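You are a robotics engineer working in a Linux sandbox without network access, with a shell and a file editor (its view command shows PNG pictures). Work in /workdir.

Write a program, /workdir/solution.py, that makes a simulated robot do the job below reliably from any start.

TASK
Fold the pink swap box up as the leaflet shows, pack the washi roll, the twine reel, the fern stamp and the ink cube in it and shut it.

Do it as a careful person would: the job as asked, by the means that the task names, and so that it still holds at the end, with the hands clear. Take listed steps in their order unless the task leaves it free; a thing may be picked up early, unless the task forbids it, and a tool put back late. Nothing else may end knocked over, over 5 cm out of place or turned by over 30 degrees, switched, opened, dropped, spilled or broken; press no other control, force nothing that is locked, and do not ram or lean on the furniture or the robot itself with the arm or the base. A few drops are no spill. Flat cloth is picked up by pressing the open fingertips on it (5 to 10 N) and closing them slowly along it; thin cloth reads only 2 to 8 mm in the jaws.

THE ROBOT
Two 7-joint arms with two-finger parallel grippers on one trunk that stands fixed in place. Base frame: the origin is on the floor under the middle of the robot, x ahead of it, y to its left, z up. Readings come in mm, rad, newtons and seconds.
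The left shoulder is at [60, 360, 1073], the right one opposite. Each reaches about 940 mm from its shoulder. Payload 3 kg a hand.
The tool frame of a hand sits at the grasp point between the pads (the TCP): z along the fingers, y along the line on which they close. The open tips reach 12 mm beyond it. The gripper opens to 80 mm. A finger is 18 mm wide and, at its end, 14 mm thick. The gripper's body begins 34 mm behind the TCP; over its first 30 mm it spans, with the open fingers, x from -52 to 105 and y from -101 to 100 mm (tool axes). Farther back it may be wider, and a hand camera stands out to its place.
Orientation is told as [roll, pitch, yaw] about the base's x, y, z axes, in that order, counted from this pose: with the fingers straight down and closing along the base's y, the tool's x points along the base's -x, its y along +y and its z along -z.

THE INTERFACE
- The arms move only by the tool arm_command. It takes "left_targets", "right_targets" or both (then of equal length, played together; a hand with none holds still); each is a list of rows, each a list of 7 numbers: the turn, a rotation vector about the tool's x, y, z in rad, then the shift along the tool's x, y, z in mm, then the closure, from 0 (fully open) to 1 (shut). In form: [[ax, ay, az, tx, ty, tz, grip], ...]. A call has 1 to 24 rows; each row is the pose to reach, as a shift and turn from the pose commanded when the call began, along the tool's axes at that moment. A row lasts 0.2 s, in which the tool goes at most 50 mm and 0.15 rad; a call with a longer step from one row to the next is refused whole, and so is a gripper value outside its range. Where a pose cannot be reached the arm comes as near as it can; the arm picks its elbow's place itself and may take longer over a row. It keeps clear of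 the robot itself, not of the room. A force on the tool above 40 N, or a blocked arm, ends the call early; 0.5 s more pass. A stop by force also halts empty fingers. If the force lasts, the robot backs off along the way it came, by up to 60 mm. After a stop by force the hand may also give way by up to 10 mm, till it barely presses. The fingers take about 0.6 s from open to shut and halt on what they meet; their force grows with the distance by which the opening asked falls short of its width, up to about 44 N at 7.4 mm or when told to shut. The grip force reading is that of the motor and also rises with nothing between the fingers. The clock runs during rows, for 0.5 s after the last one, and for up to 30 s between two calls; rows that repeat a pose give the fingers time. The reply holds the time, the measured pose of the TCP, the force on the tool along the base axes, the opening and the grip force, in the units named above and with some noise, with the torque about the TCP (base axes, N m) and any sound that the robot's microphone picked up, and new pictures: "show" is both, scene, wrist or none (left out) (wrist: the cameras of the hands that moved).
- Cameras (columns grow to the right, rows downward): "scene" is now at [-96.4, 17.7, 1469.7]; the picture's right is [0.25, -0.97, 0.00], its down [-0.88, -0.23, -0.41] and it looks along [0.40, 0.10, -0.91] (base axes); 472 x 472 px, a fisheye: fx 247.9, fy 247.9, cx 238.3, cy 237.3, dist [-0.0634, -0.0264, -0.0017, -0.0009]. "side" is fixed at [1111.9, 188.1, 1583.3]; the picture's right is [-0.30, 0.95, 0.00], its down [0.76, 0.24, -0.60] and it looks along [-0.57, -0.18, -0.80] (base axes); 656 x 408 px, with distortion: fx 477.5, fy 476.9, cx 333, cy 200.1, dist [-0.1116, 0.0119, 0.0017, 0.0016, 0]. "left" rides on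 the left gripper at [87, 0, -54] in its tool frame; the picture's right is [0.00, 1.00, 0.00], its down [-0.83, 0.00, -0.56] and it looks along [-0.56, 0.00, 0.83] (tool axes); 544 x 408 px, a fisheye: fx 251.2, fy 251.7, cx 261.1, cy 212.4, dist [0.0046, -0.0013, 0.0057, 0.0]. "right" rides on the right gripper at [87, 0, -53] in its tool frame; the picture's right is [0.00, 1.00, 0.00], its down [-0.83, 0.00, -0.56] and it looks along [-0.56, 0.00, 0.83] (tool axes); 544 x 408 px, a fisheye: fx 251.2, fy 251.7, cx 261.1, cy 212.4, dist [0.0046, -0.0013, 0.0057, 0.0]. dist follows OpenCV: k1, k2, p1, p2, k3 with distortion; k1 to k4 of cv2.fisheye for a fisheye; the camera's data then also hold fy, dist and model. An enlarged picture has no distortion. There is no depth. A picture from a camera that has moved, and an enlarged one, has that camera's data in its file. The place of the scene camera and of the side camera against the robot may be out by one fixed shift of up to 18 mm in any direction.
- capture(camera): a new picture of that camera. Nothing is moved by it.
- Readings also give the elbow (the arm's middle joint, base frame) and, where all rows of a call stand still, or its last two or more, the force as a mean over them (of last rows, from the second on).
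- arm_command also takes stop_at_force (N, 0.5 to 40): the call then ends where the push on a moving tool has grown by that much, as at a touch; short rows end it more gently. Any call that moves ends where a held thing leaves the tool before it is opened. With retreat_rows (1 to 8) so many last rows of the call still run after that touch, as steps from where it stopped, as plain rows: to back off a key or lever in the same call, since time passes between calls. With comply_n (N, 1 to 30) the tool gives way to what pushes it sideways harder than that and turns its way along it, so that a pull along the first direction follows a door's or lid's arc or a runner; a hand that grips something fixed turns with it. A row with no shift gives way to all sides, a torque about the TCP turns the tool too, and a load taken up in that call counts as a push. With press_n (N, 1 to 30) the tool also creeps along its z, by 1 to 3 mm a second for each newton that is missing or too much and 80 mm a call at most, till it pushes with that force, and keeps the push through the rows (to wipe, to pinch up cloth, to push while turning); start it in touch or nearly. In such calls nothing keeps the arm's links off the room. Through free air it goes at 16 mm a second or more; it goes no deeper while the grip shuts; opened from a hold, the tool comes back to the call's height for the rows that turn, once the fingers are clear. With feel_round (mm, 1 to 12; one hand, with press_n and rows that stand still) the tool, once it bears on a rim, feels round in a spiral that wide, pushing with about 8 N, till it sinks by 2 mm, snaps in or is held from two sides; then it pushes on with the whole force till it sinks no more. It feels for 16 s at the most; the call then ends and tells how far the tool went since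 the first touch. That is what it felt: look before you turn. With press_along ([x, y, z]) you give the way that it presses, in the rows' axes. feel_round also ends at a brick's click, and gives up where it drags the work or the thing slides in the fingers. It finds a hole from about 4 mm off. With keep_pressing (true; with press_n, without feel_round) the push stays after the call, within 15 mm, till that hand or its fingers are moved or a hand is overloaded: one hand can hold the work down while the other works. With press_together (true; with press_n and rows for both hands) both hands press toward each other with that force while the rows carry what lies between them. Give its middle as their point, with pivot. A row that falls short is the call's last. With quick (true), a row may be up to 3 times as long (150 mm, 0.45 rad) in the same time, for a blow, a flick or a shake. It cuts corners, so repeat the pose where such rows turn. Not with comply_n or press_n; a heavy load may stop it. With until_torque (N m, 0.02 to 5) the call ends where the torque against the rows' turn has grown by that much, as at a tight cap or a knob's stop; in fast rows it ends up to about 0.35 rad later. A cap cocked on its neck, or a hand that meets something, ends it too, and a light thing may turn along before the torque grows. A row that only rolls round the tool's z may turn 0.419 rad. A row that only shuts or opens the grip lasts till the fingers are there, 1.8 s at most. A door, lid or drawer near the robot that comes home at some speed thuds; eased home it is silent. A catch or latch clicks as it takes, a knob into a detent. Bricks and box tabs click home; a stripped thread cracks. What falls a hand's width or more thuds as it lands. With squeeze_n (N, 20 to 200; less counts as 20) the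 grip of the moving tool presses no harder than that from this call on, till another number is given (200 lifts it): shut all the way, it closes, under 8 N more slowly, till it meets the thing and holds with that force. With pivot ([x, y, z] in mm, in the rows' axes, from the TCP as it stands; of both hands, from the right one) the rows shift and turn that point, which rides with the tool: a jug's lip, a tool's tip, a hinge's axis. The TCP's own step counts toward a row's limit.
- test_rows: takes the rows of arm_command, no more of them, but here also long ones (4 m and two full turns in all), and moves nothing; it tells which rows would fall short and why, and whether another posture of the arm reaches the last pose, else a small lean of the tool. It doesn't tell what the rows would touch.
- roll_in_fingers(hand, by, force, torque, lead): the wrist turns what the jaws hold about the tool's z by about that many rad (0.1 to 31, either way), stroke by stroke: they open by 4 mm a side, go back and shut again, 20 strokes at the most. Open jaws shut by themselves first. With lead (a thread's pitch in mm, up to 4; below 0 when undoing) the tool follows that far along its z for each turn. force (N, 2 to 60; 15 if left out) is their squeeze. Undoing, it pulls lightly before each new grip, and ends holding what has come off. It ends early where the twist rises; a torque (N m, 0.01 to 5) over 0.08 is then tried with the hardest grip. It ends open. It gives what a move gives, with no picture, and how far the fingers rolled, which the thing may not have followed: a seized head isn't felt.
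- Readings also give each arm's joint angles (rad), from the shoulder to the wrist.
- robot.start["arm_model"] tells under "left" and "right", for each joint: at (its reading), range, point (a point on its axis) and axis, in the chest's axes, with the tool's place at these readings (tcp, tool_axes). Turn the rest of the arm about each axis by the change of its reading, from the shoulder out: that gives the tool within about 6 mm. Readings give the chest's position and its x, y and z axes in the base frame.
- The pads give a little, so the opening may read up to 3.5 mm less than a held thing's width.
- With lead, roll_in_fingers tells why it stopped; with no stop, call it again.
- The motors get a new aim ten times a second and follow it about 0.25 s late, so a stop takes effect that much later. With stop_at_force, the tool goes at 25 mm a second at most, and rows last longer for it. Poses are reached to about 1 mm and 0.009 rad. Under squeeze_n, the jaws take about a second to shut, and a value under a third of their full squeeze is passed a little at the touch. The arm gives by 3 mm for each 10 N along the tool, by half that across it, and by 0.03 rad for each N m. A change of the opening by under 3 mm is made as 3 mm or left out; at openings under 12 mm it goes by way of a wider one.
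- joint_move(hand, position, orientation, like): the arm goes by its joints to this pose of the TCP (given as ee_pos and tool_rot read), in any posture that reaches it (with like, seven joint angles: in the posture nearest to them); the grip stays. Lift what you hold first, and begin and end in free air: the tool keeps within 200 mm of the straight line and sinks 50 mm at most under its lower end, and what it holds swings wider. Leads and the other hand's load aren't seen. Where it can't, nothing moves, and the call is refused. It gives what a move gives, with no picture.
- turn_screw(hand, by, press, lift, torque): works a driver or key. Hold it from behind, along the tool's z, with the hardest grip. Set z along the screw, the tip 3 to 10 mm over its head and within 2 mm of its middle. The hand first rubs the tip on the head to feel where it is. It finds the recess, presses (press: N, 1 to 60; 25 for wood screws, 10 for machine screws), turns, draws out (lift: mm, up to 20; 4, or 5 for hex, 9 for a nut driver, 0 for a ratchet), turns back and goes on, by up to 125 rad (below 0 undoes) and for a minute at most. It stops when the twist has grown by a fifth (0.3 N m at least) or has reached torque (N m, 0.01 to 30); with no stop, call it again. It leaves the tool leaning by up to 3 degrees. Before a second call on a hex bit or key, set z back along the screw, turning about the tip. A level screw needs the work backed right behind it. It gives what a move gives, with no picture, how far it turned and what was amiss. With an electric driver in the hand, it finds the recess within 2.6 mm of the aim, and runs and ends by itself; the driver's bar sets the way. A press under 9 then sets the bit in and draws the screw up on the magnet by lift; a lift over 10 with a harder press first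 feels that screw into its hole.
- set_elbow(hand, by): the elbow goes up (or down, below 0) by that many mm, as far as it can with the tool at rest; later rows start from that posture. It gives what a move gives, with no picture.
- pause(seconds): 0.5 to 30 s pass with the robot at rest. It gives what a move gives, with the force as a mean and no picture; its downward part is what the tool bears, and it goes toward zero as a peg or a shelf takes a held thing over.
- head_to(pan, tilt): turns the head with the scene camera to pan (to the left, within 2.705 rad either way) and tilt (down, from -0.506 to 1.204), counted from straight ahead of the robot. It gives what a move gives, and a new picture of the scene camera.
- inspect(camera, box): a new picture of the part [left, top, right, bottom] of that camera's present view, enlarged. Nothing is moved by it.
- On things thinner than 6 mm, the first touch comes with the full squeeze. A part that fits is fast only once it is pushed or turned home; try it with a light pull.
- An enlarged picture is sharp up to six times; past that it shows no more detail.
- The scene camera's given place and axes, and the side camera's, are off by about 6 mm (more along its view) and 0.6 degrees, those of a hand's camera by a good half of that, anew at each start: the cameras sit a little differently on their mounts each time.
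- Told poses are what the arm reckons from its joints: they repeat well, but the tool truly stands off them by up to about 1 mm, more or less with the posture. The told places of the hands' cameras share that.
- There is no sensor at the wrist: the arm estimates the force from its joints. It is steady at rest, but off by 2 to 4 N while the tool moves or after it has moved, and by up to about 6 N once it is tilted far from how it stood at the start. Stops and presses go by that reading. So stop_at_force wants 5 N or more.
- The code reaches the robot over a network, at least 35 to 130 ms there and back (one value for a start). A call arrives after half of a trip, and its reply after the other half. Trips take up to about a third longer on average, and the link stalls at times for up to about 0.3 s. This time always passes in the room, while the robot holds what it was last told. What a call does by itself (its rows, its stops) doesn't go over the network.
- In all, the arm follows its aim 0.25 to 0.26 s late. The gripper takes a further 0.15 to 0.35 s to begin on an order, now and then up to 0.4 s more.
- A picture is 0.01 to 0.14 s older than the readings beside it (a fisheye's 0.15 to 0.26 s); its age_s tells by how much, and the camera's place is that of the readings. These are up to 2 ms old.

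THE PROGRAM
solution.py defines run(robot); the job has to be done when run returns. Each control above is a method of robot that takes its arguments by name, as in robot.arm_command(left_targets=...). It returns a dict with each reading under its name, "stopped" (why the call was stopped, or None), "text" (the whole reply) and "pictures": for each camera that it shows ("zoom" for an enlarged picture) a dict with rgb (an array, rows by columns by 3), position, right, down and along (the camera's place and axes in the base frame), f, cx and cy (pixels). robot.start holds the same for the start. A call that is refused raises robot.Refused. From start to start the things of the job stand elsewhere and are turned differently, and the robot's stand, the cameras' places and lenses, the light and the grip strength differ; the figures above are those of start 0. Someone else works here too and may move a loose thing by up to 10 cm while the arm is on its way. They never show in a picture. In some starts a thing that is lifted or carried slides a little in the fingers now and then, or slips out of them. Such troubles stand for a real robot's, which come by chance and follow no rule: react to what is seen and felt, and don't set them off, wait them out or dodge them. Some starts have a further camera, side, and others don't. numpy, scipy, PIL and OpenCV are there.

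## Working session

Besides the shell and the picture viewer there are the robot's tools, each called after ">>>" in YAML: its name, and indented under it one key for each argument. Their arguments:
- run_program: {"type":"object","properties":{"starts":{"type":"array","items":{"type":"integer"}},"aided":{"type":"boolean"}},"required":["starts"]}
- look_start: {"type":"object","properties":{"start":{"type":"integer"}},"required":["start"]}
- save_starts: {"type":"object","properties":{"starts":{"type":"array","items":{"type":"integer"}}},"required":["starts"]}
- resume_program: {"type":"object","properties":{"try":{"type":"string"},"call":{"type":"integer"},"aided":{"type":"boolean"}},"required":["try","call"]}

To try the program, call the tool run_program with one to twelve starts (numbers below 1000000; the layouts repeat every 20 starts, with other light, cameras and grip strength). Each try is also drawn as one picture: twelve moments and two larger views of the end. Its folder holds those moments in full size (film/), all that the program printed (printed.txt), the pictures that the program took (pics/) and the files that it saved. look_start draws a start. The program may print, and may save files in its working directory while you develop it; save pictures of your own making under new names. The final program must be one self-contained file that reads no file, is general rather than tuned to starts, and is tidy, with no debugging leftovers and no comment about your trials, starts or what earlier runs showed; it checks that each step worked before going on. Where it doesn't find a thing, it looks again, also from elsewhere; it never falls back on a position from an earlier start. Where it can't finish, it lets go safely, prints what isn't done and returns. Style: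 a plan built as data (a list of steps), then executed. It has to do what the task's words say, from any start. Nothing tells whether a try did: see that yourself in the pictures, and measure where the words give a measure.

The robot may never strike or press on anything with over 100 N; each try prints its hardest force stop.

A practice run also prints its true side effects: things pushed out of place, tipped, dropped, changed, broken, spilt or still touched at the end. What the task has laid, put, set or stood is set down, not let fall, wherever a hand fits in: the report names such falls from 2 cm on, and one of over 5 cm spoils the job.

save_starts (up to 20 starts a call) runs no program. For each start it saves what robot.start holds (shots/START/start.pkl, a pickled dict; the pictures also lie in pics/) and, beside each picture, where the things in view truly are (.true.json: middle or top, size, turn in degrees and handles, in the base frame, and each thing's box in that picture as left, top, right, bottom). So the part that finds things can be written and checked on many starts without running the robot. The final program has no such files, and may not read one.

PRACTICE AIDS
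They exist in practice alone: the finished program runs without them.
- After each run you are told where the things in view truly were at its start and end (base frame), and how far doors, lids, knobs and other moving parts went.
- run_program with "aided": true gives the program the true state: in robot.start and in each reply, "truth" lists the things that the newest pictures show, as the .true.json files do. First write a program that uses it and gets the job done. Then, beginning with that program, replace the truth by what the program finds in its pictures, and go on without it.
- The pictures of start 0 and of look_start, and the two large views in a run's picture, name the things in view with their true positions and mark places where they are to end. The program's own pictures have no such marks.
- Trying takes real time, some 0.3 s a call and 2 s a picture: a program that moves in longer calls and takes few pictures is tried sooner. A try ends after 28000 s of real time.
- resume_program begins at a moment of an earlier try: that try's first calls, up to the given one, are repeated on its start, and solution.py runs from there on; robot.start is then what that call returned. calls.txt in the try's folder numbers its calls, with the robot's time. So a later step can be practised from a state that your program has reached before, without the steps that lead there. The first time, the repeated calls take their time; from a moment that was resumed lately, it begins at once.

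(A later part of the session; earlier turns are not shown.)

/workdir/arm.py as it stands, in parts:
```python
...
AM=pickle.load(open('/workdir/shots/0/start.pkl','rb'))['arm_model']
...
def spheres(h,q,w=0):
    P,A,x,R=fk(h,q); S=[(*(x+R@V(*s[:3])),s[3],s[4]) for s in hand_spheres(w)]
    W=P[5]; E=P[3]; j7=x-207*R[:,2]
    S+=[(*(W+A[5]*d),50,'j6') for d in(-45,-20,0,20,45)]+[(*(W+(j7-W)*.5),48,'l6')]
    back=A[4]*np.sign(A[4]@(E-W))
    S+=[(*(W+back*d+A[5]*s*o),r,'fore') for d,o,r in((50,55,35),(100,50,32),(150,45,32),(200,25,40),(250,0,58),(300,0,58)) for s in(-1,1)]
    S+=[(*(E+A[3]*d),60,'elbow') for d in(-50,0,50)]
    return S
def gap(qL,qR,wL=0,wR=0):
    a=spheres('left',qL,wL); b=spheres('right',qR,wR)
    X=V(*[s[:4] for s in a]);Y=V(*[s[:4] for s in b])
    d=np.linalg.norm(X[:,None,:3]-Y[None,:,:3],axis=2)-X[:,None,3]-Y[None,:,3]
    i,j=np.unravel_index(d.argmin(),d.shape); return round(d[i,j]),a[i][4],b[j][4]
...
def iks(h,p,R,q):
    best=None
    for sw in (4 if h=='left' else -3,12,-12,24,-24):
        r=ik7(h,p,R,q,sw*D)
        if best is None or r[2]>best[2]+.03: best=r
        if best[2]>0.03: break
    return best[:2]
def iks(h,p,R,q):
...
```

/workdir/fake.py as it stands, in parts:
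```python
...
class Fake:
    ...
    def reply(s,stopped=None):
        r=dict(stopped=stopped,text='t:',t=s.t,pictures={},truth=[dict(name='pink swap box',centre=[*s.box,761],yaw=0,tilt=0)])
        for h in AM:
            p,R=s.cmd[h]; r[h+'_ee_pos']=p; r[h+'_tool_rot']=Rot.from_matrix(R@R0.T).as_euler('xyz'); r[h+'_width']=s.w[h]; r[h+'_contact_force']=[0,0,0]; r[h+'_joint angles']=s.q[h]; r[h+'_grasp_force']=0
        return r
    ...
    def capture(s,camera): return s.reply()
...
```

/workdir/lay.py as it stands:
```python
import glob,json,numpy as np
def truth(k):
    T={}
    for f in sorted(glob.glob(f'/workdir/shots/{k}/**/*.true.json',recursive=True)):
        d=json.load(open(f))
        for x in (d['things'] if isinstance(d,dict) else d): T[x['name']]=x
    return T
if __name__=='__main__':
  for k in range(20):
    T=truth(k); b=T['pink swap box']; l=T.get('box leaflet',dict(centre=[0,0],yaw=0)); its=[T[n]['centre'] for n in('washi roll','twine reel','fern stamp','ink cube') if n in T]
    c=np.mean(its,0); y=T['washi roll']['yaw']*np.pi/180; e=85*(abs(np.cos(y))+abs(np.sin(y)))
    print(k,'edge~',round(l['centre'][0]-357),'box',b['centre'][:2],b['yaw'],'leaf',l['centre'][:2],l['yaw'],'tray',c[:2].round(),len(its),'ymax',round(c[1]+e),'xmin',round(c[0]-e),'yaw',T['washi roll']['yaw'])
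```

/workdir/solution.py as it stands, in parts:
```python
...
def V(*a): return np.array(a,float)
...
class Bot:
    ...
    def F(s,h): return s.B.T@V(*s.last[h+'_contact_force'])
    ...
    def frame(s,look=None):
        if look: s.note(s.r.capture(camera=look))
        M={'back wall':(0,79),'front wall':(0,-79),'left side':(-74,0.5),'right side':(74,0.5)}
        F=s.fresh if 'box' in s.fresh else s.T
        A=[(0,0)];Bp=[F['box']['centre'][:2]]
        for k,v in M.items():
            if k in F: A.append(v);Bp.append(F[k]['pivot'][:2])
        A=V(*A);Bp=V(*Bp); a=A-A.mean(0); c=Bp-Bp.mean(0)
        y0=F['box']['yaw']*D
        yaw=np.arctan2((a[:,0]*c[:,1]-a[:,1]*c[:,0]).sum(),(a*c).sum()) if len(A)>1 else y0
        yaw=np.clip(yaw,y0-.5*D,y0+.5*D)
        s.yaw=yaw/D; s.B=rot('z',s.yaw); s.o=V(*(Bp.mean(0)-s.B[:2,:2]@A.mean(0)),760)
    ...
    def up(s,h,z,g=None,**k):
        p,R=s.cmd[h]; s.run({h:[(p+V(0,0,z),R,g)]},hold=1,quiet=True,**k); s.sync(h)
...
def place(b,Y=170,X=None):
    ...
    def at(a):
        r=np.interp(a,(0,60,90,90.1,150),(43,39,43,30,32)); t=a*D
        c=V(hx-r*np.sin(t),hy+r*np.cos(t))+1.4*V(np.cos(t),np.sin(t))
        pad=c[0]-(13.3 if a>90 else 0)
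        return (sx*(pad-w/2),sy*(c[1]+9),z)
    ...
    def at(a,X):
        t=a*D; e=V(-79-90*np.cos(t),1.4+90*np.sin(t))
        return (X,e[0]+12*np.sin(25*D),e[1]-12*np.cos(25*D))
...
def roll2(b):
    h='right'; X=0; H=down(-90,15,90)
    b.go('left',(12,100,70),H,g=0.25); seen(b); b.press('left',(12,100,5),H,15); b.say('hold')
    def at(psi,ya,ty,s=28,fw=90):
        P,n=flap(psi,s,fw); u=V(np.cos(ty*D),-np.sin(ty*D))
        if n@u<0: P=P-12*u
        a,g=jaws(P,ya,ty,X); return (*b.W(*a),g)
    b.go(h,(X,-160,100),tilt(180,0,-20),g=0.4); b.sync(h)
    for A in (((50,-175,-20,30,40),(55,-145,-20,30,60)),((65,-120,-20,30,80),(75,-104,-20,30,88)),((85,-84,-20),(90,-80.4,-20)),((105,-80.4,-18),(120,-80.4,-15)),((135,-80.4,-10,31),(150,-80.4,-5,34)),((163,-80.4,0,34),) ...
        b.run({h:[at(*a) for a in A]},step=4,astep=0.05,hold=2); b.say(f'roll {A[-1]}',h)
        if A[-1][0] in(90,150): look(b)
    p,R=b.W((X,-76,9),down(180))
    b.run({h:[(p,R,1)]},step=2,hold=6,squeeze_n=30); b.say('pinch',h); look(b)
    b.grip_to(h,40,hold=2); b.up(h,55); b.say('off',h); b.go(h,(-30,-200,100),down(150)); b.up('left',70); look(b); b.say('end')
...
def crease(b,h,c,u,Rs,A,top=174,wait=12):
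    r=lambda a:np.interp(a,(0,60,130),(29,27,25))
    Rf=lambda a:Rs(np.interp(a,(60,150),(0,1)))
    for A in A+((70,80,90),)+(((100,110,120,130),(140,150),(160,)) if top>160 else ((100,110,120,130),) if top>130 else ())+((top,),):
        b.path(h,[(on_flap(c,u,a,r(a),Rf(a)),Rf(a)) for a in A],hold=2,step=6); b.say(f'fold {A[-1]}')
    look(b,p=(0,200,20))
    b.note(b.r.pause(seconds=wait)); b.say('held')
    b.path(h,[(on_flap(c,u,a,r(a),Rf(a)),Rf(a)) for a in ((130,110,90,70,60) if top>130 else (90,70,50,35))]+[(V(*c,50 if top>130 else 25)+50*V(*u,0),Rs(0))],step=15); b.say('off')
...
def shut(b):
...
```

View /workdir/my/blank.png

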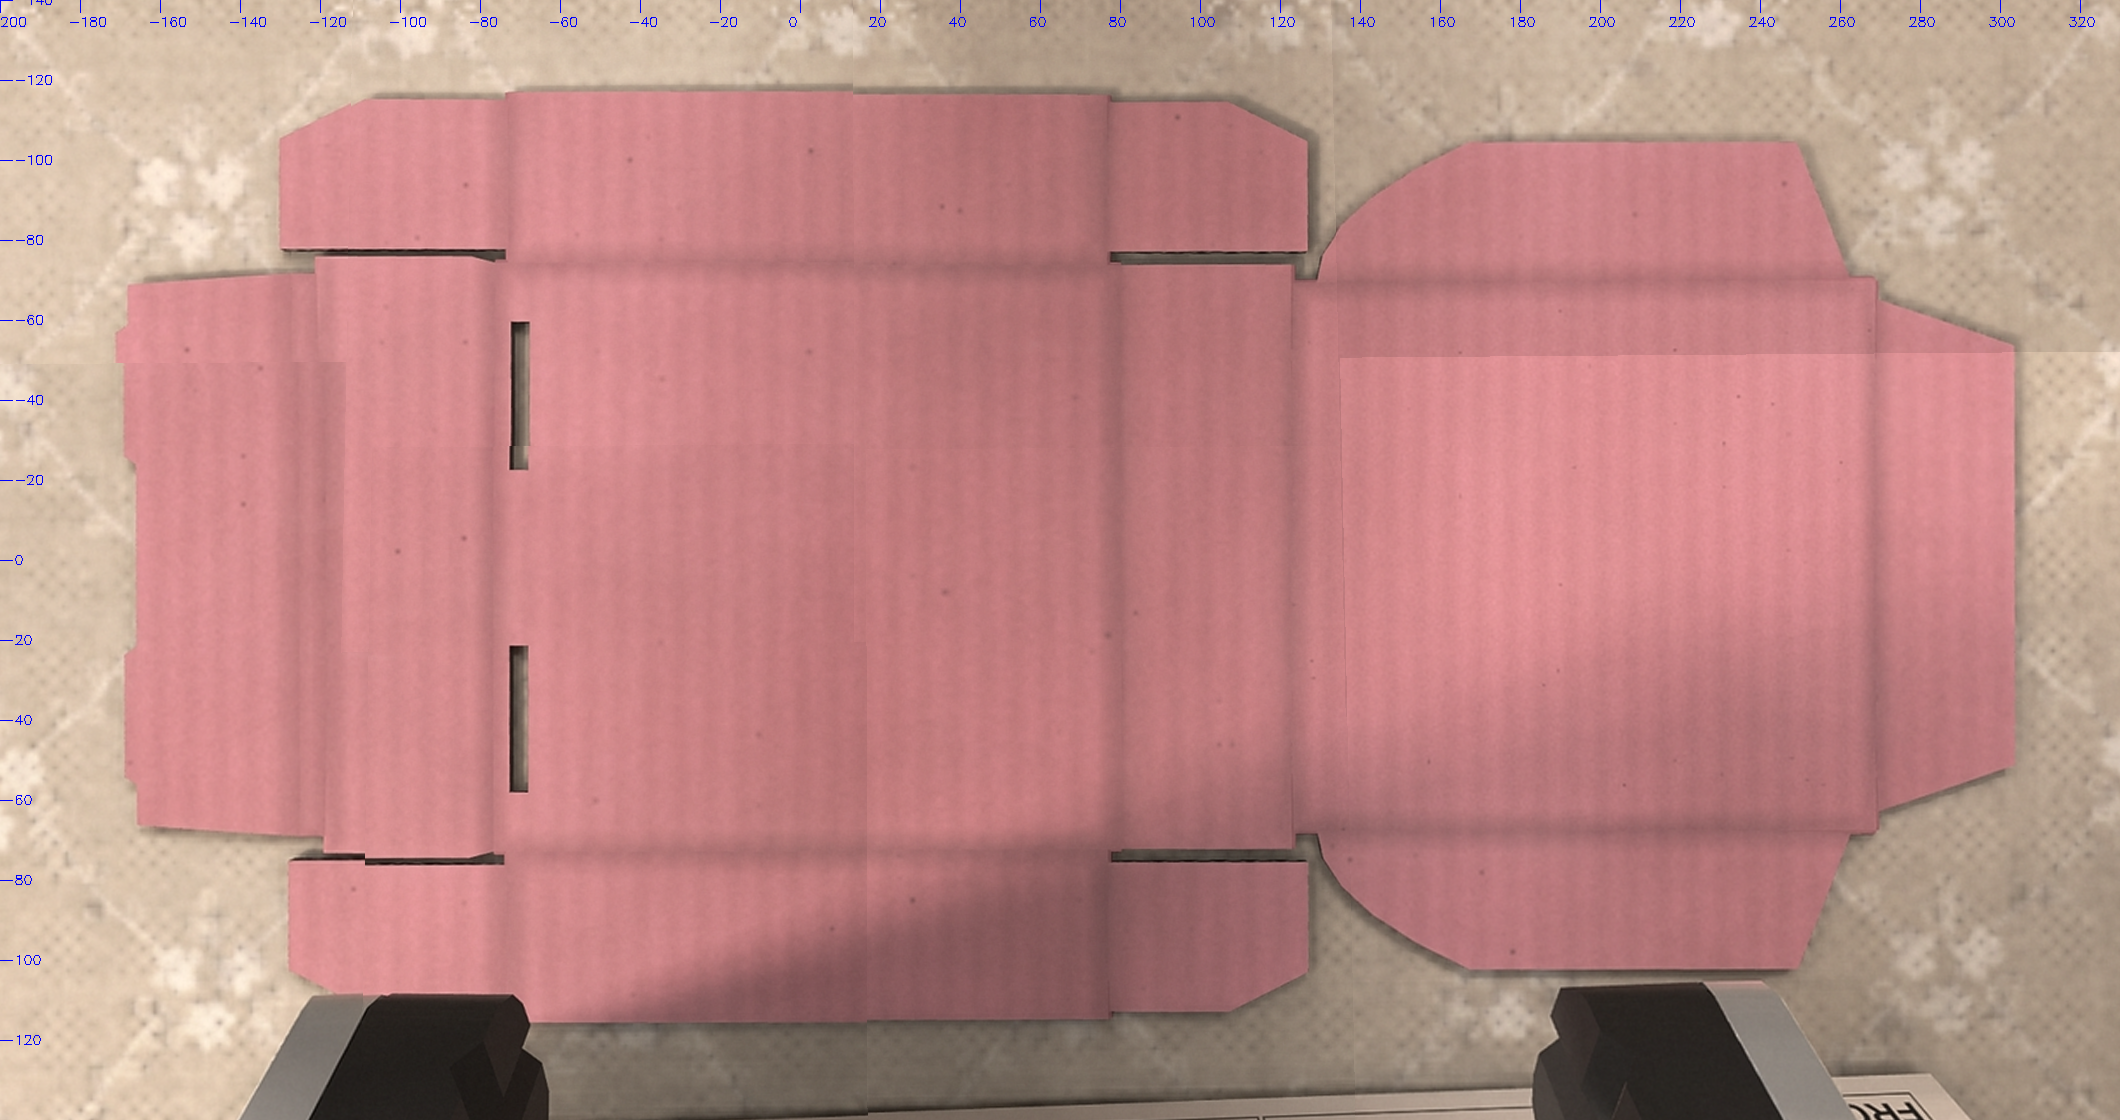

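```bash
mkdir -p /workdir/src && cd /workdir/src && cat > 1_head.py <<'E'
"""Folds the pink swap box as its leaflet shows, packs the four goods in it and shuts it.

Lengths are in mm and angles in degrees. Most places are given in the box frame: its origin lies on
the table under the middle of the box's floor, x points to the far side, y to the lid and z up.
"""
import re
from dataclasses import dataclass, field
from typing import Callable, NamedTuple, Optional

import cv2
import numpy as np
from scipy.spatial.transform import Rotation

HANDS = ('left', 'right')
UP = np.array([0.0, 0.0, 1.0])


class Trouble(Exception):
    """Something did not go as planned; the step may be tried again."""


def vec(*values):
    return np.array(values, float)


def sin(degrees):
    return np.sin(np.radians(degrees))


def cos(degrees):
    return np.cos(np.radians(degrees))


def turn(x=0.0, y=0.0, z=0.0):
    """The matrix of a rotation vector in degrees."""
    return cv2.Rodrigues(np.radians(vec(x, y, z)))[0]


def wrap(angle, middle=0.0, period=360.0):
    """The like of the angle that lies nearest to the middle."""
    return (angle - middle + period / 2) % period + middle - period / 2


def span(first, last, step):
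    """Evenly spaced values from first to last, no further apart than step."""
    return np.linspace(first, last, int(np.ceil(abs(last - first) / step - 1e-9)) + 1)


E
cat > 2_arms.py <<'E'
# ---------------------------------------------------------------------------------------------- arms

FINGERS_DOWN = np.diag([-1.0, 1.0, -1.0])
TIP = (0, 0, 12)                            # the end of the fingers, in tool axes
FINGER_WIDTH, FINGER_THICKNESS, FULL_OPENING = 18.0, 13.3, 80.0
SHOULDER = {'left': vec(60, 360), 'right': vec(60, -360)}
MIDDLE_YAW = {'left': -45.0, 'right': 45.0}     # of the wrist's range, seen from the shoulder


def attitude(yaw, to_x=0.0, to_y=0.0):
    """Fingers down and turned by yaw, with the wrist leaning toward x and y by so many degrees."""
    return turn(-to_y, to_x, 0) @ turn(z=yaw) @ FINGERS_DOWN


class Pose(NamedTuple):
    """A place of the tool in the base frame, and the jaws' opening (None keeps it)."""
    position: np.ndarray
    axes: np.ndarray
    width: Optional[float] = None

    def raised(self, by):
        return self._replace(position=self.position + by * UP)

    def turned(self, rotation, about):
        return Pose(about + rotation @ (self.position - about), rotation @ self.axes, self.width)

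    @property
    def tip(self):
        return self.position + self.axes @ TIP


class Arms:
    """Plays paths of base-frame poses on the robot and keeps its latest readings."""

    def __init__(self, robot):
        self.robot = robot
        self.reply = robot.start
        self.aim = {hand: self.measured(hand)._replace(width=self.opening(hand)) for hand in HANDS}
        self.carrying = False
        self.heard = ''

    def measured(self, hand):
        axes = Rotation.from_euler('xyz', self.reply[f'{hand}_tool_rot']).as_matrix() @ FINGERS_DOWN
        return Pose(vec(*self.reply[f'{hand}_ee_pos']), axes)

    def opening(self, hand):
        return min(max(self.reply[f'{hand}_width'], 0.0), FULL_OPENING)

    def force(self, hand):
        return vec(*self.reply[f'{hand}_contact_force'])

    def settle(self, hand):
        """Counts the next rows from where the hand really is."""
        self.aim[hand] = self.measured(hand)._replace(width=self.aim[hand].width)

    def pause(self, seconds):
        self.reply = self.robot.pause(seconds=seconds)

    @staticmethod
    def _numbers(hand, pose):
        """A pose as position, yaw, leans and opening, with the yaw inside the wrist's range."""
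        back = -pose.axes[:, 2]
        lean = back[:2] * np.degrees(np.arccos(min(back[2], 1.0))) / max(np.hypot(*back[:2]), 1e-9)
        level = turn(lean[1], -lean[0], 0) @ pose.axes @ FINGERS_DOWN
        reach = pose.position[:2] - SHOULDER[hand]
        middle = MIDDLE_YAW[hand] + np.degrees(np.arctan2(reach[1], reach[0]))
        yaw = wrap(np.degrees(np.arctan2(level[1, 0], level[0, 0])), middle)
        return vec(*pose.position, yaw, *lean, pose.width)

    def _rows(self, paths, step, swing):
        """Cuts the paths into rows of equal count, none longer than step and swing."""
        rows = {hand: [] for hand in paths}
        start = dict(self.aim)
        for poses in zip(*paths.values()):
            legs = {}
            for hand, pose in zip(paths, poses):
                pose = pose if pose.width is not None else pose._replace(width=start[hand].width)
                legs[hand] = self._numbers(hand, start[hand]), self._numbers(hand, pose)
                start[hand] = pose
            count = max(max(np.linalg.norm((b - a)[:3]) / step, np.linalg.norm((b - a)[3:6]) / swing)
                        for a, b in legs.values())
            for hand, (a, b) in legs.items():
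                for n in np.linspace(a, b, max(1, int(np.ceil(count - 1e-6))) + 1)[1:]:
                    rows[hand].append(Pose(n[:3], attitude(*n[3:6]), n[6]))
        return rows

    def _target(self, hand, pose):
        now = self.aim[hand]
        rotation = Rotation.from_matrix(now.axes.T @ pose.axes).as_rotvec()
        closure = np.clip(1 - pose.width / FULL_OPENING, 0, 1)
        return [float(v) for v in (*rotation, *now.axes.T @ (pose.position - now.position), closure)]

    def move(self, paths, step=45.0, swing=6.8, dwell=0, **options):
        """Plays a list of poses for each hand. Returns False where the touch asked for ended it."""
        rows = self._rows(paths, step, swing)
        rows = {hand: poses + poses[-1:] * dwell for hand, poses in rows.items()}
        while any(rows.values()):
            batch = {hand: poses[:24] for hand, poses in rows.items()}
            targets = {f'{hand}_targets': [self._target(hand, p) for p in batch[hand]] for hand in batch}
            self.reply = self.robot.arm_command(**targets, **options)
            text, stopped = self.reply['text'], self.reply['stopped'] or ''
            self.heard += ' '.join(re.findall(r'heard:.*', text))
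            row = re.search(r'row (\d+)', stopped)
            played = int(row.group(1)) if row else 24
            short = 'out of reach' in text
            for hand, poses in batch.items():
                self.aim[hand] = goal = poses[:played][-1]
                if stopped or short or 'press_n' in options:
                    self.settle(hand)
                if short and np.linalg.norm(self.aim[hand].position - goal.position) > 6:
                    raise Trouble('a pose is out of reach')
            if 'as much as' in stopped:
                return False
            if stopped and (self.carrying or 'left the tool' not in stopped):
                raise Trouble(stopped)
            rows = {hand: poses[played:] for hand, poses in rows.items()}
            if stopped:
                rows = self._rows(rows, step, swing)
        return True

    def go(self, hand, *poses, **options):
        return self.move({hand: poses}, **options)

    def jaws(self, hand, width, **options):
        self.go(hand, self.aim[hand]._replace(width=width), dwell=3, **options)

    def bear(self, hand, newtons, keep=True):
        """Pushes straight down with a force; with keep the push stays while the other hand works."""
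        way = [float(v) for v in -UP @ self.aim[hand].axes]
        self.go(hand, self.aim[hand], dwell=6, press_n=newtons, press_along=way, keep_pressing=keep)

    def rise(self, hand, height):
        """Goes straight up until the fingertips are at that height, if they are lower."""
        if height > self.aim[hand].tip[2] + 1:
            self.go(hand, self.aim[hand].raised(height - self.aim[hand].tip[2]), step=30, dwell=1)
            self.settle(hand)

    def untwist(self, hand):
        """Brings the elbow back over the arm where the shoulder has wound itself up."""
        joints = self.reply[f'{hand}_joint angles']
        if abs(joints[2]) < 1.0:
            return
        reach = self.aim[hand].position[:2] - SHOULDER[hand]
        heading = np.arctan2(reach[1], reach[0]) * np.sign(MIDDLE_YAW[hand])
        like = [float(v) for v in (heading, 0, 0, joints[3], 0, joints[5], joints[6])]
        try:
            self.reply = self.robot.joint_move(hand=hand, like=like,
                                               position=list(self.reply[f'{hand}_ee_pos']),
                                               orientation=list(self.reply[f'{hand}_tool_rot']))
        except self.robot.Refused:
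            return
        self.settle(hand)

    def fly(self, hand, pose, height, **options):
        """Goes to a pose by way of free air: up to the height, across, and straight down."""
        self.rise(hand, height)
        above = pose.raised(max(0.0, height - pose.tip[2]))
        self.go(hand, above, dwell=1)
        self.untwist(hand)
        if above.position[2] > pose.position[2] + 1:
            self.go(hand, pose, dwell=1, **options)
        self.settle(hand)


E
cat > 3_model.py <<'E'
# ---------------------------------------------------------------------------------------------- the box

CARD = 2.8
FLOOR_X, FLOOR_Y = 74.0, 79.0               # from the middle to the creases round the floor
WALL, WALL_TOP = 43.5, 6.0
LID_X, LID_LENGTH = 70.0, 145.5
SIDE_WIDTH, WING_WIDTH, TUCK_WIDTH = 42.0, 33.5, 35.0
EAR_Y = 75.5
RIM = WALL + CARD                           # height of the standing walls
FRONT_MIDDLE = -FLOOR_Y + WALL_TOP / 2      # y of the middle of the double front wall


class Panel(NamedTuple):
    """A part of the flat blank; it folds up about the line from hinge along axis."""
    parent: Optional[str]
    hinge: tuple
    axis: tuple
    outline: tuple


def both_halves(*points):
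    return points + tuple((-x, y) for x, y in reversed(points))


def build_panels():
    panels = {
        'floor': Panel(None, (0, 0), (1, 0), both_halves((74, -79), (74, 79))),
        'front wall': Panel('floor', (0, -79), (-1, 0), both_halves((75, -122), (75, -79))),
        'wall top': Panel('front wall', (0, -122), (-1, 0), both_halves((71, -128), (71, -122))),
        'inner wall': Panel('wall top', (0, -128), (-1, 0), both_halves(
            (22, -168), (24, -171), (57, -171), (59, -168), (68, -168), (71, -128))),
        'back wall': Panel('floor', (0, 79), (1, 0), both_halves((73, 79), (73, 122.5))),
        'lid': Panel('back wall', (0, 122.5), (1, 0), both_halves((70, 122.5), (70, 268))),
        'tuck': Panel('lid', (0, 268), (1, 0), both_halves((66, 268), (53, 303))),
    }
    far = {
        'side': Panel('floor', (74, 0), (0, -1), ((74, -75), (116, -75), (116, 76), (74, 76))),
        'front ear': Panel('{} side', (0, -75), (-1, 0),
                           ((76.5, -75), (76.5, -129), (104, -129), (114, -110), (114, -75))),
        'back ear': Panel('{} side', (0, 76), (1, 0),
                          ((76.5, 76), (114, 76), (114, 107), (104, 126), (76.5, 126))),
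        'wing': Panel('lid', (70, 0), (0, -1), ((70, 129), (76, 130.5), (82, 135), (89, 143), (96, 154),
                                                (103.5, 167), (103.5, 249), (70, 262))),
    }
    for name, p in far.items():
        for side, s in (('far', 1), ('near', -1)):
            panels[f'{side} {name}'] = Panel(p.parent.format(side), (s * p.hinge[0], p.hinge[1]),
                                             (p.axis[0], s * p.axis[1]),
                                             tuple((s * x, y) for x, y in p.outline[::s]))
    return panels


PANELS = build_panels()


class Item(NamedTuple):
    """One of the goods: its size, and where and with which yaw of the hand it is set in the box."""
    name: str
    length: float
    width: float                            # the size that the jaws close on
    height: float
    is_round: bool
    slot: tuple
    slot_yaw: float


ITEMS = (
    Item('washi roll', 45, 45, 20, True, (-28, 37), 155),
    Item('twine reel', 36, 36, 30, True, (29, 38), 25),
    Item('fern stamp', 48, 34, 22, False, (29, -23), 180),
    Item('ink cube', 34, 34, 21, False, (-30, -23), 180),
)


class Spot(NamedTuple):
    """Where an item stands: the middle of its foot in the base frame, and its turn."""
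    foot: np.ndarray
    yaw: float


E
cat > 5_job.py <<'E'
# ---------------------------------------------------------------------------------------------- the job

CRUISE = 150                                # fingertips this high over the table clear the open box
OVERHANG = 40                               # the box's middle stands this far behind the table's edge
SHORTEST_REACH, BLANK_LANE, BOX_LANE = 480, 170, 60


class Job:
    """What is known of the scene, and moves that are given in the box frame."""

    def __init__(self, robot):
        self.arms = Arms(robot)
        self.sight = Sight(robot)
        self.drag_gain = 1.1
        self.packed = set()
        self.attempt = 0

    @property
    def angle(self):
        return self.sight.angles

    def pose(self, point, axes, by=TIP, width=None, place=None):
        """The pose that puts the tool's point `by` at a point of the box frame."""
        x, y, yaw = self.sight.place if place is None else place
        frame = turn(z=yaw)
        return Pose(vec(x, y, self.sight.table) + frame @ (vec(*point) - axes @ by), frame @ axes, width)

    def go(self, hand, point, axes, by=TIP, width=None, **options):
        return self.arms.go(hand, self.pose(point, axes, by, width), **options)

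    def fly(self, hand, point, axes, by=TIP, width=None, height=CRUISE):
        self.arms.fly(hand, self.pose(point, axes, by, width), self.sight.table + height)

    def rise(self, hand, height=CRUISE):
        self.arms.rise(hand, self.sight.table + height)

    def press(self, hand, point, axes, newtons, width, by=TIP, keep=True):
        """Comes down on the card at a point and pins it there."""
        point = vec(*point)
        self.fly(hand, point + 55 * UP, axes, by, width)
        self.go(hand, point + 6 * UP, axes, by, step=15)
        self.go(hand, point - 5 * UP, axes, by, step=2, stop_at_force=6)
        self.arms.bear(hand, newtons, keep)
        if abs(self.arms.measured(hand).position[2] - self.pose(point, axes, by).position[2]) > 6:
            raise Trouble('the card is not where the hand was to hold it')

    def stand_back(self):
        """Takes the hands to where their cameras see the whole box, one from each end."""
        inward = max(0.0, SHORTEST_REACH - self.sight.place[0])
        for hand in HANDS:
            self.rise(hand)
        self.fly('right', (0, -160, CRUISE + 10), attitude(90), width=FULL_OPENING)
        self.fly('left', (inward, 240, CRUISE + 10), attitude(-90), width=FULL_OPENING)

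    def look(self, loose):
        """Finds the box anew, and the angles of the creases that may have moved."""
        self.stand_back()
        self.sight.find_box([self.sight.view(hand) for hand in HANDS], loose)

    def let_go(self):
        """Frees both hands from whatever they were at."""
        self.arms.carrying = False
        for hand in HANDS:
            try:
                self.arms.settle(hand)
                if 4 < self.arms.opening(hand) < 50:
                    self.arms.jaws(hand, self.arms.opening(hand) + 10, squeeze_n=200)
                self.rise(hand)
            except Trouble as trouble:
                print(f'The {hand} hand could not rise: {trouble}')

    def station(self, name):
        """Where on the table the box has to stand for a part of the work, as x, y and yaw."""
        clear = self.sight.tray_end
        y = max(clear + 205, BLANK_LANE) if name in ('blank', 'ears') else max(clear + 100, BOX_LANE)
        edge = self.sight.edge_at(y)
        x = {'blank': edge + OVERHANG, 'ears': max(edge + OVERHANG, SHORTEST_REACH),
             'lid': edge + OVERHANG + 2, 'goods': np.clip(520, edge + 85, edge + 150)}[name]
        return vec(x, y, self.sight.edge_yaw)

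    def stands_at(self, name):
        return bool(np.all(abs(self.sight.place - self.station(name)) < (5, 14, 2.5)))


def survey(job):
    """Finds the blank, the table and the tray, and trues both hand cameras on the blank."""
    job.sight.spot_blank()
    views = []
    shots = {'left': (((0, 60, 190), attitude(0)), ((0, 120, 190), attitude(-180, 0, 0)),
                      ((0, 240, 160), attitude(-90))),
             'right': (((0, -40, 190), attitude(0)), ((-40, -40, 190), attitude(180, -15, 0)),
                       ((0, -160, 160), attitude(90)))}
    job.fly('right', (-60, -300, 200), attitude(45), width=FULL_OPENING, height=200)
    for hand in HANDS:
        for point, axes in shots[hand]:
            job.fly(hand, point, axes, width=FULL_OPENING)
            views.append(job.sight.view(hand))
    job.sight.calibrate(views)
    job.fly('right', (-30, -300, 190), attitude(0))
    job.sight.find_tray(job.sight.view('right'))


def drag_blank(job, station):
    """Slides the blank under the open fingertips of the left hand."""
    before, goal = job.sight.place.copy(), job.station(station)
    way = goal - before
    if way[0] < -60:
        way[0] += 15                        # a long way toward the table's edge ends short of it
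    length = np.hypot(*way[:2])
    asked = way * job.drag_gain + vec(*way[:2] / max(length, 3), np.clip(way[2], -1.2, 1.2))
    job.press('left', (10, 10, CARD), attitude(0), 10, FULL_OPENING, keep=False)
    moved = job.arms.aim['left'].turned(turn(z=asked[2]), vec(*before[:2], 0))
    job.arms.go('left', moved._replace(position=moved.position + vec(*asked[:2], 0)), step=6, swing=1.7)
    job.drag_gain = 1.2


def grip_front_wall(job):
    job.fly('right', (0, FRONT_MIDDLE, 70), attitude(180), width=30)
    if not job.go('right', (0, FRONT_MIDDLE, 24), attitude(180), stop_at_force=10):
        raise Trouble('the fingers did not pass the front wall')
    job.arms.jaws('right', 0, squeeze_n=30)
    if not 6 < job.arms.opening('right') < 14:
        raise Trouble('the front wall is not in the jaws')


def free_front_wall(job):
    job.arms.jaws('right', 28, squeeze_n=200)
    job.rise('right')


def move_box(job, station):
    """Slides the box by its front wall."""
    goal = job.station(station)
    grip_front_wall(job)
    job.arms.go('right', job.pose((0, FRONT_MIDDLE, 24), attitude(180), place=goal), step=15, swing=3, dwell=1)
    job.sight.place = goal
    free_front_wall(job)


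def against(hinge, outward, angle, reach, axes):
    """Where the shut fingers' tip stands while they bear on a flap's outside, reach from its crease."""
    outward = vec(*outward, 0)
    normal = outward * sin(angle) - UP * cos(angle)
    inward = -normal @ axes
    corner = np.tanh(inward / 0.1) * (FINGER_WIDTH / 2 - 1, FINGER_THICKNESS - 1, 0) - UP + inward
    along = np.cross(outward, UP)
    offset = axes @ corner
    offset -= offset @ along * along
    return vec(*hinge) + reach * (outward * cos(angle) + UP * sin(angle)) + normal * CARD / 2 - offset


class Flap(NamedTuple):
    """A flat flap that one hand folds over with its shut fingers while the other pins the card."""
    hand: str
    hinge: tuple                            # the point of the crease where the fingers work
    outward: tuple
    width: float
    attitudes: tuple                        # of the hand, at the start and with the flap laid over
    fold_to: float                          # past its goal, since card springs back
    seconds: float
    holder: tuple                           # point, attitude and opening of the other hand
    rock: float = 0.0                       # tilt over the table's edge that lifts it; 0 where it overhangs


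LID_HOLDER = ((-23, 193, 7), (42, -22.3, -20.1), 76)
FLAPS = {
    'far side': Flap('left', (FLOOR_X, 62), (1, 0), SIDE_WIDTH, ((0, 25, 0), (0, 25, 0)), 156, 12,
                     ((-25, -50, 6), (90, 0, -20), 76), rock=10),
    'near side': Flap('right', (-FLOOR_X, -56), (-1, 0), SIDE_WIDTH, ((180, -30, 0), (180, -30, 0)), 156, 12,
                      ((30, 32, 5), (-180, 18, 0), 68)),
    'far wing': Flap('left', (LID_X, 235), (1, 0), WING_WIDTH, ((-14, 25, 10), (-14, 25, 10)), 112, 0.5,
                     LID_HOLDER, rock=10),
    'tuck': Flap('left', (43, 268), (0, 1), TUCK_WIDTH, ((-100, 0, 23), (-100, 0, 23)), 172, 12,
                 LID_HOLDER, rock=13),
    'near wing': Flap('right', (-LID_X, 184), (-1, 0), WING_WIDTH, ((153, -28, -8), (152, -44, -8)), 112, 0.5,
                      ((16, 195, 6), (-158, 22.3, 9), 76)),
}


def fold_flap(job, name):
    """Gets the fingers under a flap, folds it past its goal and holds it there for a while."""
    flap, arms = FLAPS[name], job.arms
    hand, holder = flap.hand, HANDS[flap.hand == 'left']
    hinge, outward, start = (*flap.hinge, CARD / 2), vec(*flap.outward, 0), attitude(*flap.attitudes[0])

    def on_flap(angle):
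        first, last = np.array(flap.attitudes)
        axes = attitude(*first + (last - first) * np.interp(angle, (60, 150), (0, 1)))
        reach = flap.width * np.interp(angle, (0, 60, 130), (0.86, 0.79, 0.74))
        return job.pose(against(hinge, flap.outward, angle, reach, axes), axes)

    under = against(hinge, flap.outward, 0, flap.width - 5, start)
    lowest = abs(start[2, :2]) @ (FINGER_WIDTH / 2, FINGER_THICKNESS)
    under[2] = lowest + 1.5 if flap.rock else under[2] - 16
    outside = under + 20 * outward
    job.fly(hand, (*(outside + 25 * outward)[:2], CRUISE), start, width=0)
    point, lean, width = flap.holder
    job.press(holder, point, attitude(*lean), 10 if flap.rock else 22, width, keep=not flap.rock)
    job.go(hand, outside + 45 * UP, start)
    job.go(hand, outside, start, step=20)
    if flap.rock:
        level, y = arms.aim[holder], arms.aim[holder].position[1]
        tilt = turn(*turn(z=job.sight.edge_yaw) @ (0, -flap.rock, 0))
        arms.go(holder, level.turned(tilt, vec(job.sight.edge_at(y), y, job.sight.table)), swing=2.3, dwell=2)
    job.go(hand, under, start, step=10)
    if flap.rock:
        arms.go(holder, level, swing=1.7, dwell=2)
        arms.bear(holder, 22)
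    top = flap.fold_to + 6 * job.attempt
    arms.go(hand, *map(on_flap, span(30 if flap.rock else 0, top, 10)), step=6, dwell=2)
    arms.pause(flap.seconds + 5 * job.attempt)
    arms.go(hand, *map(on_flap, span(top, 0.35 * top, 20)), step=15)
    job.go(hand, vec(*hinge) + (flap.width + 45) * outward + 45 * UP, start, step=20)
    job.rise(hand)
    job.rise(holder)
    if name == 'near wing':
        job.go(hand, (-140, -20, CRUISE), attitude(130))


def fold_ears(job, end):
    """Swings the two ears of one end inward with the inside of an open finger."""
    sy, hand, holder, yaw, hold_y = (-1, 'right', 'left', 90, 95) if end == 'front' else (1, 'left', 'right', -90, -102)
    width, axes = 40, attitude(yaw)

    def on_ear(sx, angle):
        reach = np.interp(angle, (0, 60, 90, 90.1, 150), (43, 39, 43, 30, 32))
        x, y = vec(80, EAR_Y) + reach * vec(-sin(angle), cos(angle)) + CARD / 2 * vec(cos(angle), sin(angle))
        pad = x - (FINGER_THICKNESS if angle > 90 else 0)
        return vec(sx * (pad - width / 2), sy * (y + FINGER_WIDTH / 2), 6)

    job.press(holder, (12, hold_y, CARD), attitude(-yaw), 20, 60)
    for side, sx in (('far', 1), ('near', -1)):
        if job.angle[f'{side} {end} ear'] > 76:
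            continue
        start = on_ear(sx, 0) + (sx * 14, 0, 0)
        job.fly(hand, start + 60 * UP, axes, width=width, height=66)
        job.go(hand, start, axes, step=25)
        angles = (*span(0, 120, 15), 130, 140 + 4 * job.attempt)
        job.arms.go(hand, *(job.pose(on_ear(sx, a), axes) for a in angles), step=8, dwell=1)
        job.arms.pause(6 + 5 * job.attempt)
        job.arms.go(hand, *(job.pose(on_ear(sx, a), axes) for a in (130, 110, 95, 80)))
        job.rise(hand, 66)


def square_sides(job):
    """Nudges the sides upright again after their ears have pulled them outward."""
    width, axes = 50, attitude(-90)
    job.press('right', (12, -102, CARD), attitude(90), 15, 60)
    for sx in (-1, 1):
        away, home = sx * (98 - width / 2), sx * (FLOOR_X + 0.4 - job.attempt * 2 - width / 2)
        job.fly('left', (away, 45, 22), axes, width=width, height=66)
        job.go('left', (home, 45, 22), axes, step=6, dwell=2)
        job.go('left', (away - sx * 8, 45, 22), axes, step=6)


def on_strip(roll, reach, wall=90.0):
    """The y and z of a point on the outside of the inner wall, and its normal, while it is rolled over."""
    lean = wall - 90
    top = vec(-FLOOR_Y - 43 * cos(wall), CARD / 2 + 43 * sin(wall))
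    normal = vec(-cos(lean + roll), sin(lean + roll))
    point = (top + WALL_TOP * vec(sin(lean + roll / 2), cos(lean + roll / 2))
             + reach * vec(sin(lean + roll), cos(lean + roll)))
    return point + normal * CARD / 2, normal


def raise_front_wall(job):
    """Lifts the front strip from beyond the table's edge, stands it up and creases its top inward."""
    axes, corner, arms = attitude(90, 0, -25), (-7, 0, 11), job.arms
    end = job.pose((0, -170, 0), axes, by=(0, 0, 0)).position
    x = job.sight.edge_at(end[1]) - end[0] - 25

    def lifting(angle):
        edge = vec(-FLOOR_Y - 90 * cos(angle), CARD / 2 + 90 * sin(angle)) + 12 * vec(sin(25), -cos(25))
        return job.pose((np.interp(angle, (40, 75), (x, -35)), *edge), axes, corner)

    def rolling(roll, reach, wall=90):
        return job.pose((-35, *on_strip(roll, reach, wall)[0]), axes, corner)

    job.fly('right', (x, -186, 60), axes, corner, width=0)
    job.press('left', (20, 45, CARD), attitude(-90), 20, 60)
    job.go('right', (x, -184, -15), axes, corner, step=25)
    job.go('right', (x, -167, -15), axes, corner, step=10)
    arms.go('right', *map(lifting, span(0, 60, 10)), rolling(0, 36, 75), rolling(0, 36), step=8)
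    arms.go('right', *(rolling(r, np.interp(r, (30, 60, 90), (38, 34, 28))) for r in span(15, 90, 15)), step=6)
    arms.pause(5)
    arms.go('right', rolling(60, 34), job.pose((-35, -80, 85), axes, corner),
            job.pose((-35, -130, 100), axes, corner), step=10)


def lock_front_wall(job):
    """Rolls the inner wall down between the jaws and pushes its tabs into their slots."""
    arms, down, outside = job.arms, attitude(180), -FLOOR_Y - CARD / 2

    def rolling(roll, outer, lean, reach=28, wall=90):
        """The inner finger leads the strip; the outer one stands at y = outer."""
        point, normal = on_strip(roll, reach, wall)
        closing = vec(cos(lean), -sin(lean))
        if normal @ closing < 0:
            point = point - 12 * closing
        width = (point[0] - outer) / cos(lean)
        return job.pose((0, *point), attitude(180, 0, lean), (0, -width / 2, 12), width)

    job.fly('right', (0, -160, 100), attitude(180, 0, -20), width=48)
    job.press('left', (12, 100, 5), attitude(-90, 0, 15), 15, 60)
    stages = ((50, -175, -20, 30, 40), (55, -145, -20, 30, 60), (65, -120, -20, 30, 80), (75, -104, -20, 30, 88),
              (85, -84, -20), (90, outside, -20), (105, outside, -18), (120, outside, -15),
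              (135, outside, -10, 31), (150, outside, -5, 34))
    arms.go('right', rolling(*stages[0]), step=10)
    for pair in zip(stages[::2], stages[1::2]):
        arms.go('right', *(rolling(*stage) for stage in pair), step=4, swing=2.9, dwell=2)
    arms.heard = ''
    for width, z in ((21, 20), (18, 20.5), (15, 21), (12, 22), (8, 22)):
        job.go('right', (0, outside + max(width, 9) / 2, z), down, width=width, step=2, dwell=3)
    for z in span(19, 7, 2):
        job.go('right', (0, FRONT_MIDDLE, z), down, step=2, dwell=2)
        if arms.heard.count('click') >= 2 or arms.force('right')[2] > 28:
            break
    job.go('right', (0, FRONT_MIDDLE, 21), down, step=3)
    arms.jaws('right', 40)
    job.rise('right', 70)
    if 'click' in arms.heard:
        seat_front_wall(job)
    job.go('right', (-20, -170, 100), attitude(150))


def seat_front_wall(job):
    """Presses the top of the rolled wall level."""
    job.go('right', (0, -63, 70), attitude(180), width=0, dwell=3)
    job.go('right', (0, -63, 50), attitude(180))
    for z in (42, 38, 35, 32):
        job.go('right', (0, -63, z), attitude(180), step=3, dwell=2)
        if job.arms.force('right')[2] > 24:
            break
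    job.go('right', (0, -63, 70), attitude(180), step=10, dwell=1)
    job.arms.settle('right')


def behind_lid(job, back, lid, reach, x=0.0, by=TIP):
    """The left hand's pose for pushing on the outside of the lid, with back wall and lid at these angles."""
    axes = attitude(-90, 0, np.interp(back, (0, 45), (25, 40)))
    hinge = (x, FLOOR_Y + WALL * cos(back), CARD / 2 + WALL * sin(back))
    return job.pose(against(hinge, (0, 1), back + lid, reach, axes), axes, by)


def raise_back_wall(job):
    """Stands the back wall up by the lid, then lays the lid back so that its flaps can be folded."""
    arms, start = job.arms, attitude(-90, 0, 25)
    job.fly('left', (0, 330, 60), start, width=0)
    grip_front_wall(job)
    level = arms.aim['right']
    toe = job.pose((0, -FLOOR_Y - 1, 0), start, by=(0, 0, 0)).position
    arms.go('right', level.turned(turn(*turn(z=job.sight.place[2]) @ (8, 0, 0)), toe), swing=1.7, dwell=1)
    job.go('left', (0, 330, 7), start)
    job.go('left', (0, 299, 7), start, step=10)
    arms.go('right', level, swing=1.7, dwell=1)
    rising = [behind_lid(job, a, 0, np.interp(a, (0, 20, 50), (167, 165, 130))) for a in (5, *span(10, 90, 10))]
    rising += [behind_lid(job, 90, a, 130) for a in (10, 18, 25)]
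    arms.go('left', *rising, step=14, dwell=2)
    arms.pause(4)
    arms.go('left', *rising[:3:-1], behind_lid(job, 32, 0, 130), job.pose((0, 330, 130), attitude(-90, 0, 40)), step=20)

    def inside(angle):
        point = (0, FLOOR_Y + 150 * cos(angle) - 12 * sin(angle), 6 + 150 * sin(angle))
        return job.pose(point, attitude(-90, 0, np.interp(angle, (0, 50), (10, 0))))

    job.go('left', (0, 310, 225), attitude(-90, 0, 6))
    job.go('left', (0, 150, 225), attitude(-90))
    arms.go('left', *map(inside, (62, 50, 40, 30, 20, 10, 0)), step=14, dwell=2)
    arms.go('left', *map(inside, (10, 20, 30, 40)), step=20)
    free_front_wall(job)


def pack(job, item):
    """Takes an item from where it stands and sets it down in its corner of the box."""
    arms, hand, grip_height = job.arms, 'right', 9
    spot, yaw = job.sight.find_item(job, item)
    hold = Pose(spot.foot + (grip_height + TIP[2]) * UP, attitude(yaw), item.width + 16)
    arms.fly(hand, hold.raised(item.height + 15), job.sight.table + 100)
    if not arms.go(hand, hold, stop_at_force=8):
        raise Trouble(f'the fingers met something above the {item.name}')
    arms.jaws(hand, 0, squeeze_n=20)
    if abs(arms.opening(hand) - item.width + 1) > 4:
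        raise Trouble(f'the {item.name} is not in the jaws')
    arms.carrying = True
    slot_yaw = wrap(item.slot_yaw, 100, 180) if item.is_round else wrap(item.slot_yaw, yaw, 180)
    goal = job.pose((*item.slot, CARD + grip_height), attitude(slot_yaw))
    arms.go(hand, hold._replace(width=0).raised(RIM + 10), step=20)
    arms.go(hand, goal.raised(RIM + 10), step=30, dwell=1)
    arms.settle(hand)
    arms.go(hand, goal.raised(-4), stop_at_force=6)
    arms.carrying = False
    arms.jaws(hand, item.width + 6)
    arms.go(hand, goal.raised(RIM + 20), step=15, squeeze_n=200)
    job.packed.add(item.name)


def on_lid(lid, reach, off):
    """The y and z of a point reach from the lid's crease and off its outside, with the back wall up."""
    return vec(FLOOR_Y - reach * sin(lid) + off * cos(lid), CARD / 2 + WALL + reach * cos(lid) + off * sin(lid))


def guide_wings_in(job):
    """Brings the lid over, squeezes both wings inward and lowers them between the sides."""
    arms, inner, near = job.arms, 19.0, attitude(33, -30, -10)
    one_finger = (0, -(FULL_OPENING + FINGER_THICKNESS) / 2, 12)
    x = inner - FINGER_THICKNESS / 2

    def astride(lid, width, roll=24, lean=5):
        """One left finger holds the lid's ridge down, the other stands outside the far wing."""
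        point = on_lid(lid, LID_LENGTH, 0) + (2, 1.6)
        return job.pose((inner, *point), attitude(-90, roll, lean), (0, -width / 2, 12), width)

    def beside(lid, out):
        """The right fingers stand outside the near wing."""
        corner = (*np.sign(near[0, :2]) * (FINGER_WIDTH / 2, FINGER_THICKNESS), 12)
        return job.pose((-out, *on_lid(lid, 116, -19)), near, corner, 0)

    back, lid = job.angle['back wall'], job.angle['lid']
    end = FLOOR_Y + WALL * cos(back) + LID_LENGTH * cos(back + lid)
    job.fly('left', (x, end + 40, 60), attitude(-90, 0, 25), one_finger, FULL_OPENING)
    job.press('right', (0, FRONT_MIDDLE - 1, RIM), attitude(90, 0, -30), 15, 56, by=(8, 0, 12))
    job.go('left', (x, end + 40, 7), attitude(-90, 0, 25), one_finger)
    job.go('left', (x, end + 6, 7), attitude(-90, 0, 25), one_finger, step=10)
    way = [(a, 0, np.interp(a, (5, 50), (139, 130))) for a in (5, *span(10, 90, 10))]
    way += [(90, 10, 130), (90, 20, 132), (90, 30, 134), (90, 38, 136)]
    arms.go('left', *(behind_lid(job, *w, x, one_finger) for w in way), step=12, dwell=2)
    arms.go('left', astride(41, 80, 0, 38), astride(41, 80, 0, 15), astride(41, 80), step=6, dwell=1)
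    job.rise('right', 62)
    job.go('right', (0, -120, 70), attitude(90, 0, -30))
    job.go('right', (-110, -110, 110), attitude(52, -20, -15), width=0)
    arms.go('right', beside(41, 115), dwell=1)
    arms.settle('right')
    arms.go('right', beside(41, 92))
    for width, out in ((68, 80), (52, 64)):
        arms.move({'left': [astride(41, width)], 'right': [beside(41, out)]}, step=3, dwell=3)
    for angles in ((44, 47), (50, 53), (56, 59, 62)):
        arms.move({'left': [astride(a, 52) for a in angles], 'right': [beside(a, 64) for a in angles]},
                  step=4, dwell=2)
        if arms.force('left')[2] > 12:
            break
    arms.move({'left': [astride(angles[-1], 72)], 'right': [beside(angles[-1], 92)]}, step=5, dwell=2)
    job.go('right', (-120, -130, CRUISE), attitude(50, -10, -10))
    job.rise('left')


def shut_lid(job):
    """Lowers the lid with the left hand while the right one leads the tuck in behind the front wall."""
    arms, guide, corner = job.arms, attitude(90, 0, -38), (-FINGER_WIDTH / 2, 0, 12)

    def cupping(lid):
        """One finger stands behind the back wall, the other lies on the lid."""
        behind = vec(FLOOR_Y + CARD / 2 + 0.5, 33)
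        points = np.array([on_lid(lid, reach, CARD / 2) for reach in span(30, 100, 0.1)])
        y, z = behind - points[np.argmin(abs(np.linalg.norm(points - behind, axis=1) - FULL_OPENING))]
        return job.pose((0, *behind), attitude(0, 0, np.degrees(np.arctan2(-z, y))),
                        (0, FULL_OPENING / 2, 12), FULL_OPENING)

    def leading(lid):
        reach, slope = np.interp(lid, (68, 80), (18, 8)), 90 + lid + 98
        point = on_lid(lid, LID_LENGTH, 0) + reach * vec(cos(slope), sin(slope))
        return job.pose((0, *point + CARD / 2 * vec(sin(slope), -cos(slope))), guide, corner)

    now = job.angle['lid']
    first = cupping(now - 4)
    behind = turn(z=job.sight.place[2]) @ (0, 12, 0)
    if now < 80:
        job.fly('right', (0, -115, 70), guide, corner, width=0)
    arms.fly('left', first._replace(position=first.position + 2 * behind + 50 * UP), job.sight.table + CRUISE)
    arms.go('left', first._replace(position=first.position + behind), first, step=8)
    if now < 80:
        now = max(now, 68)
        arms.go('left', cupping(now), step=5, dwell=1)
        job.go('right', (0, -100, 66), guide, corner)
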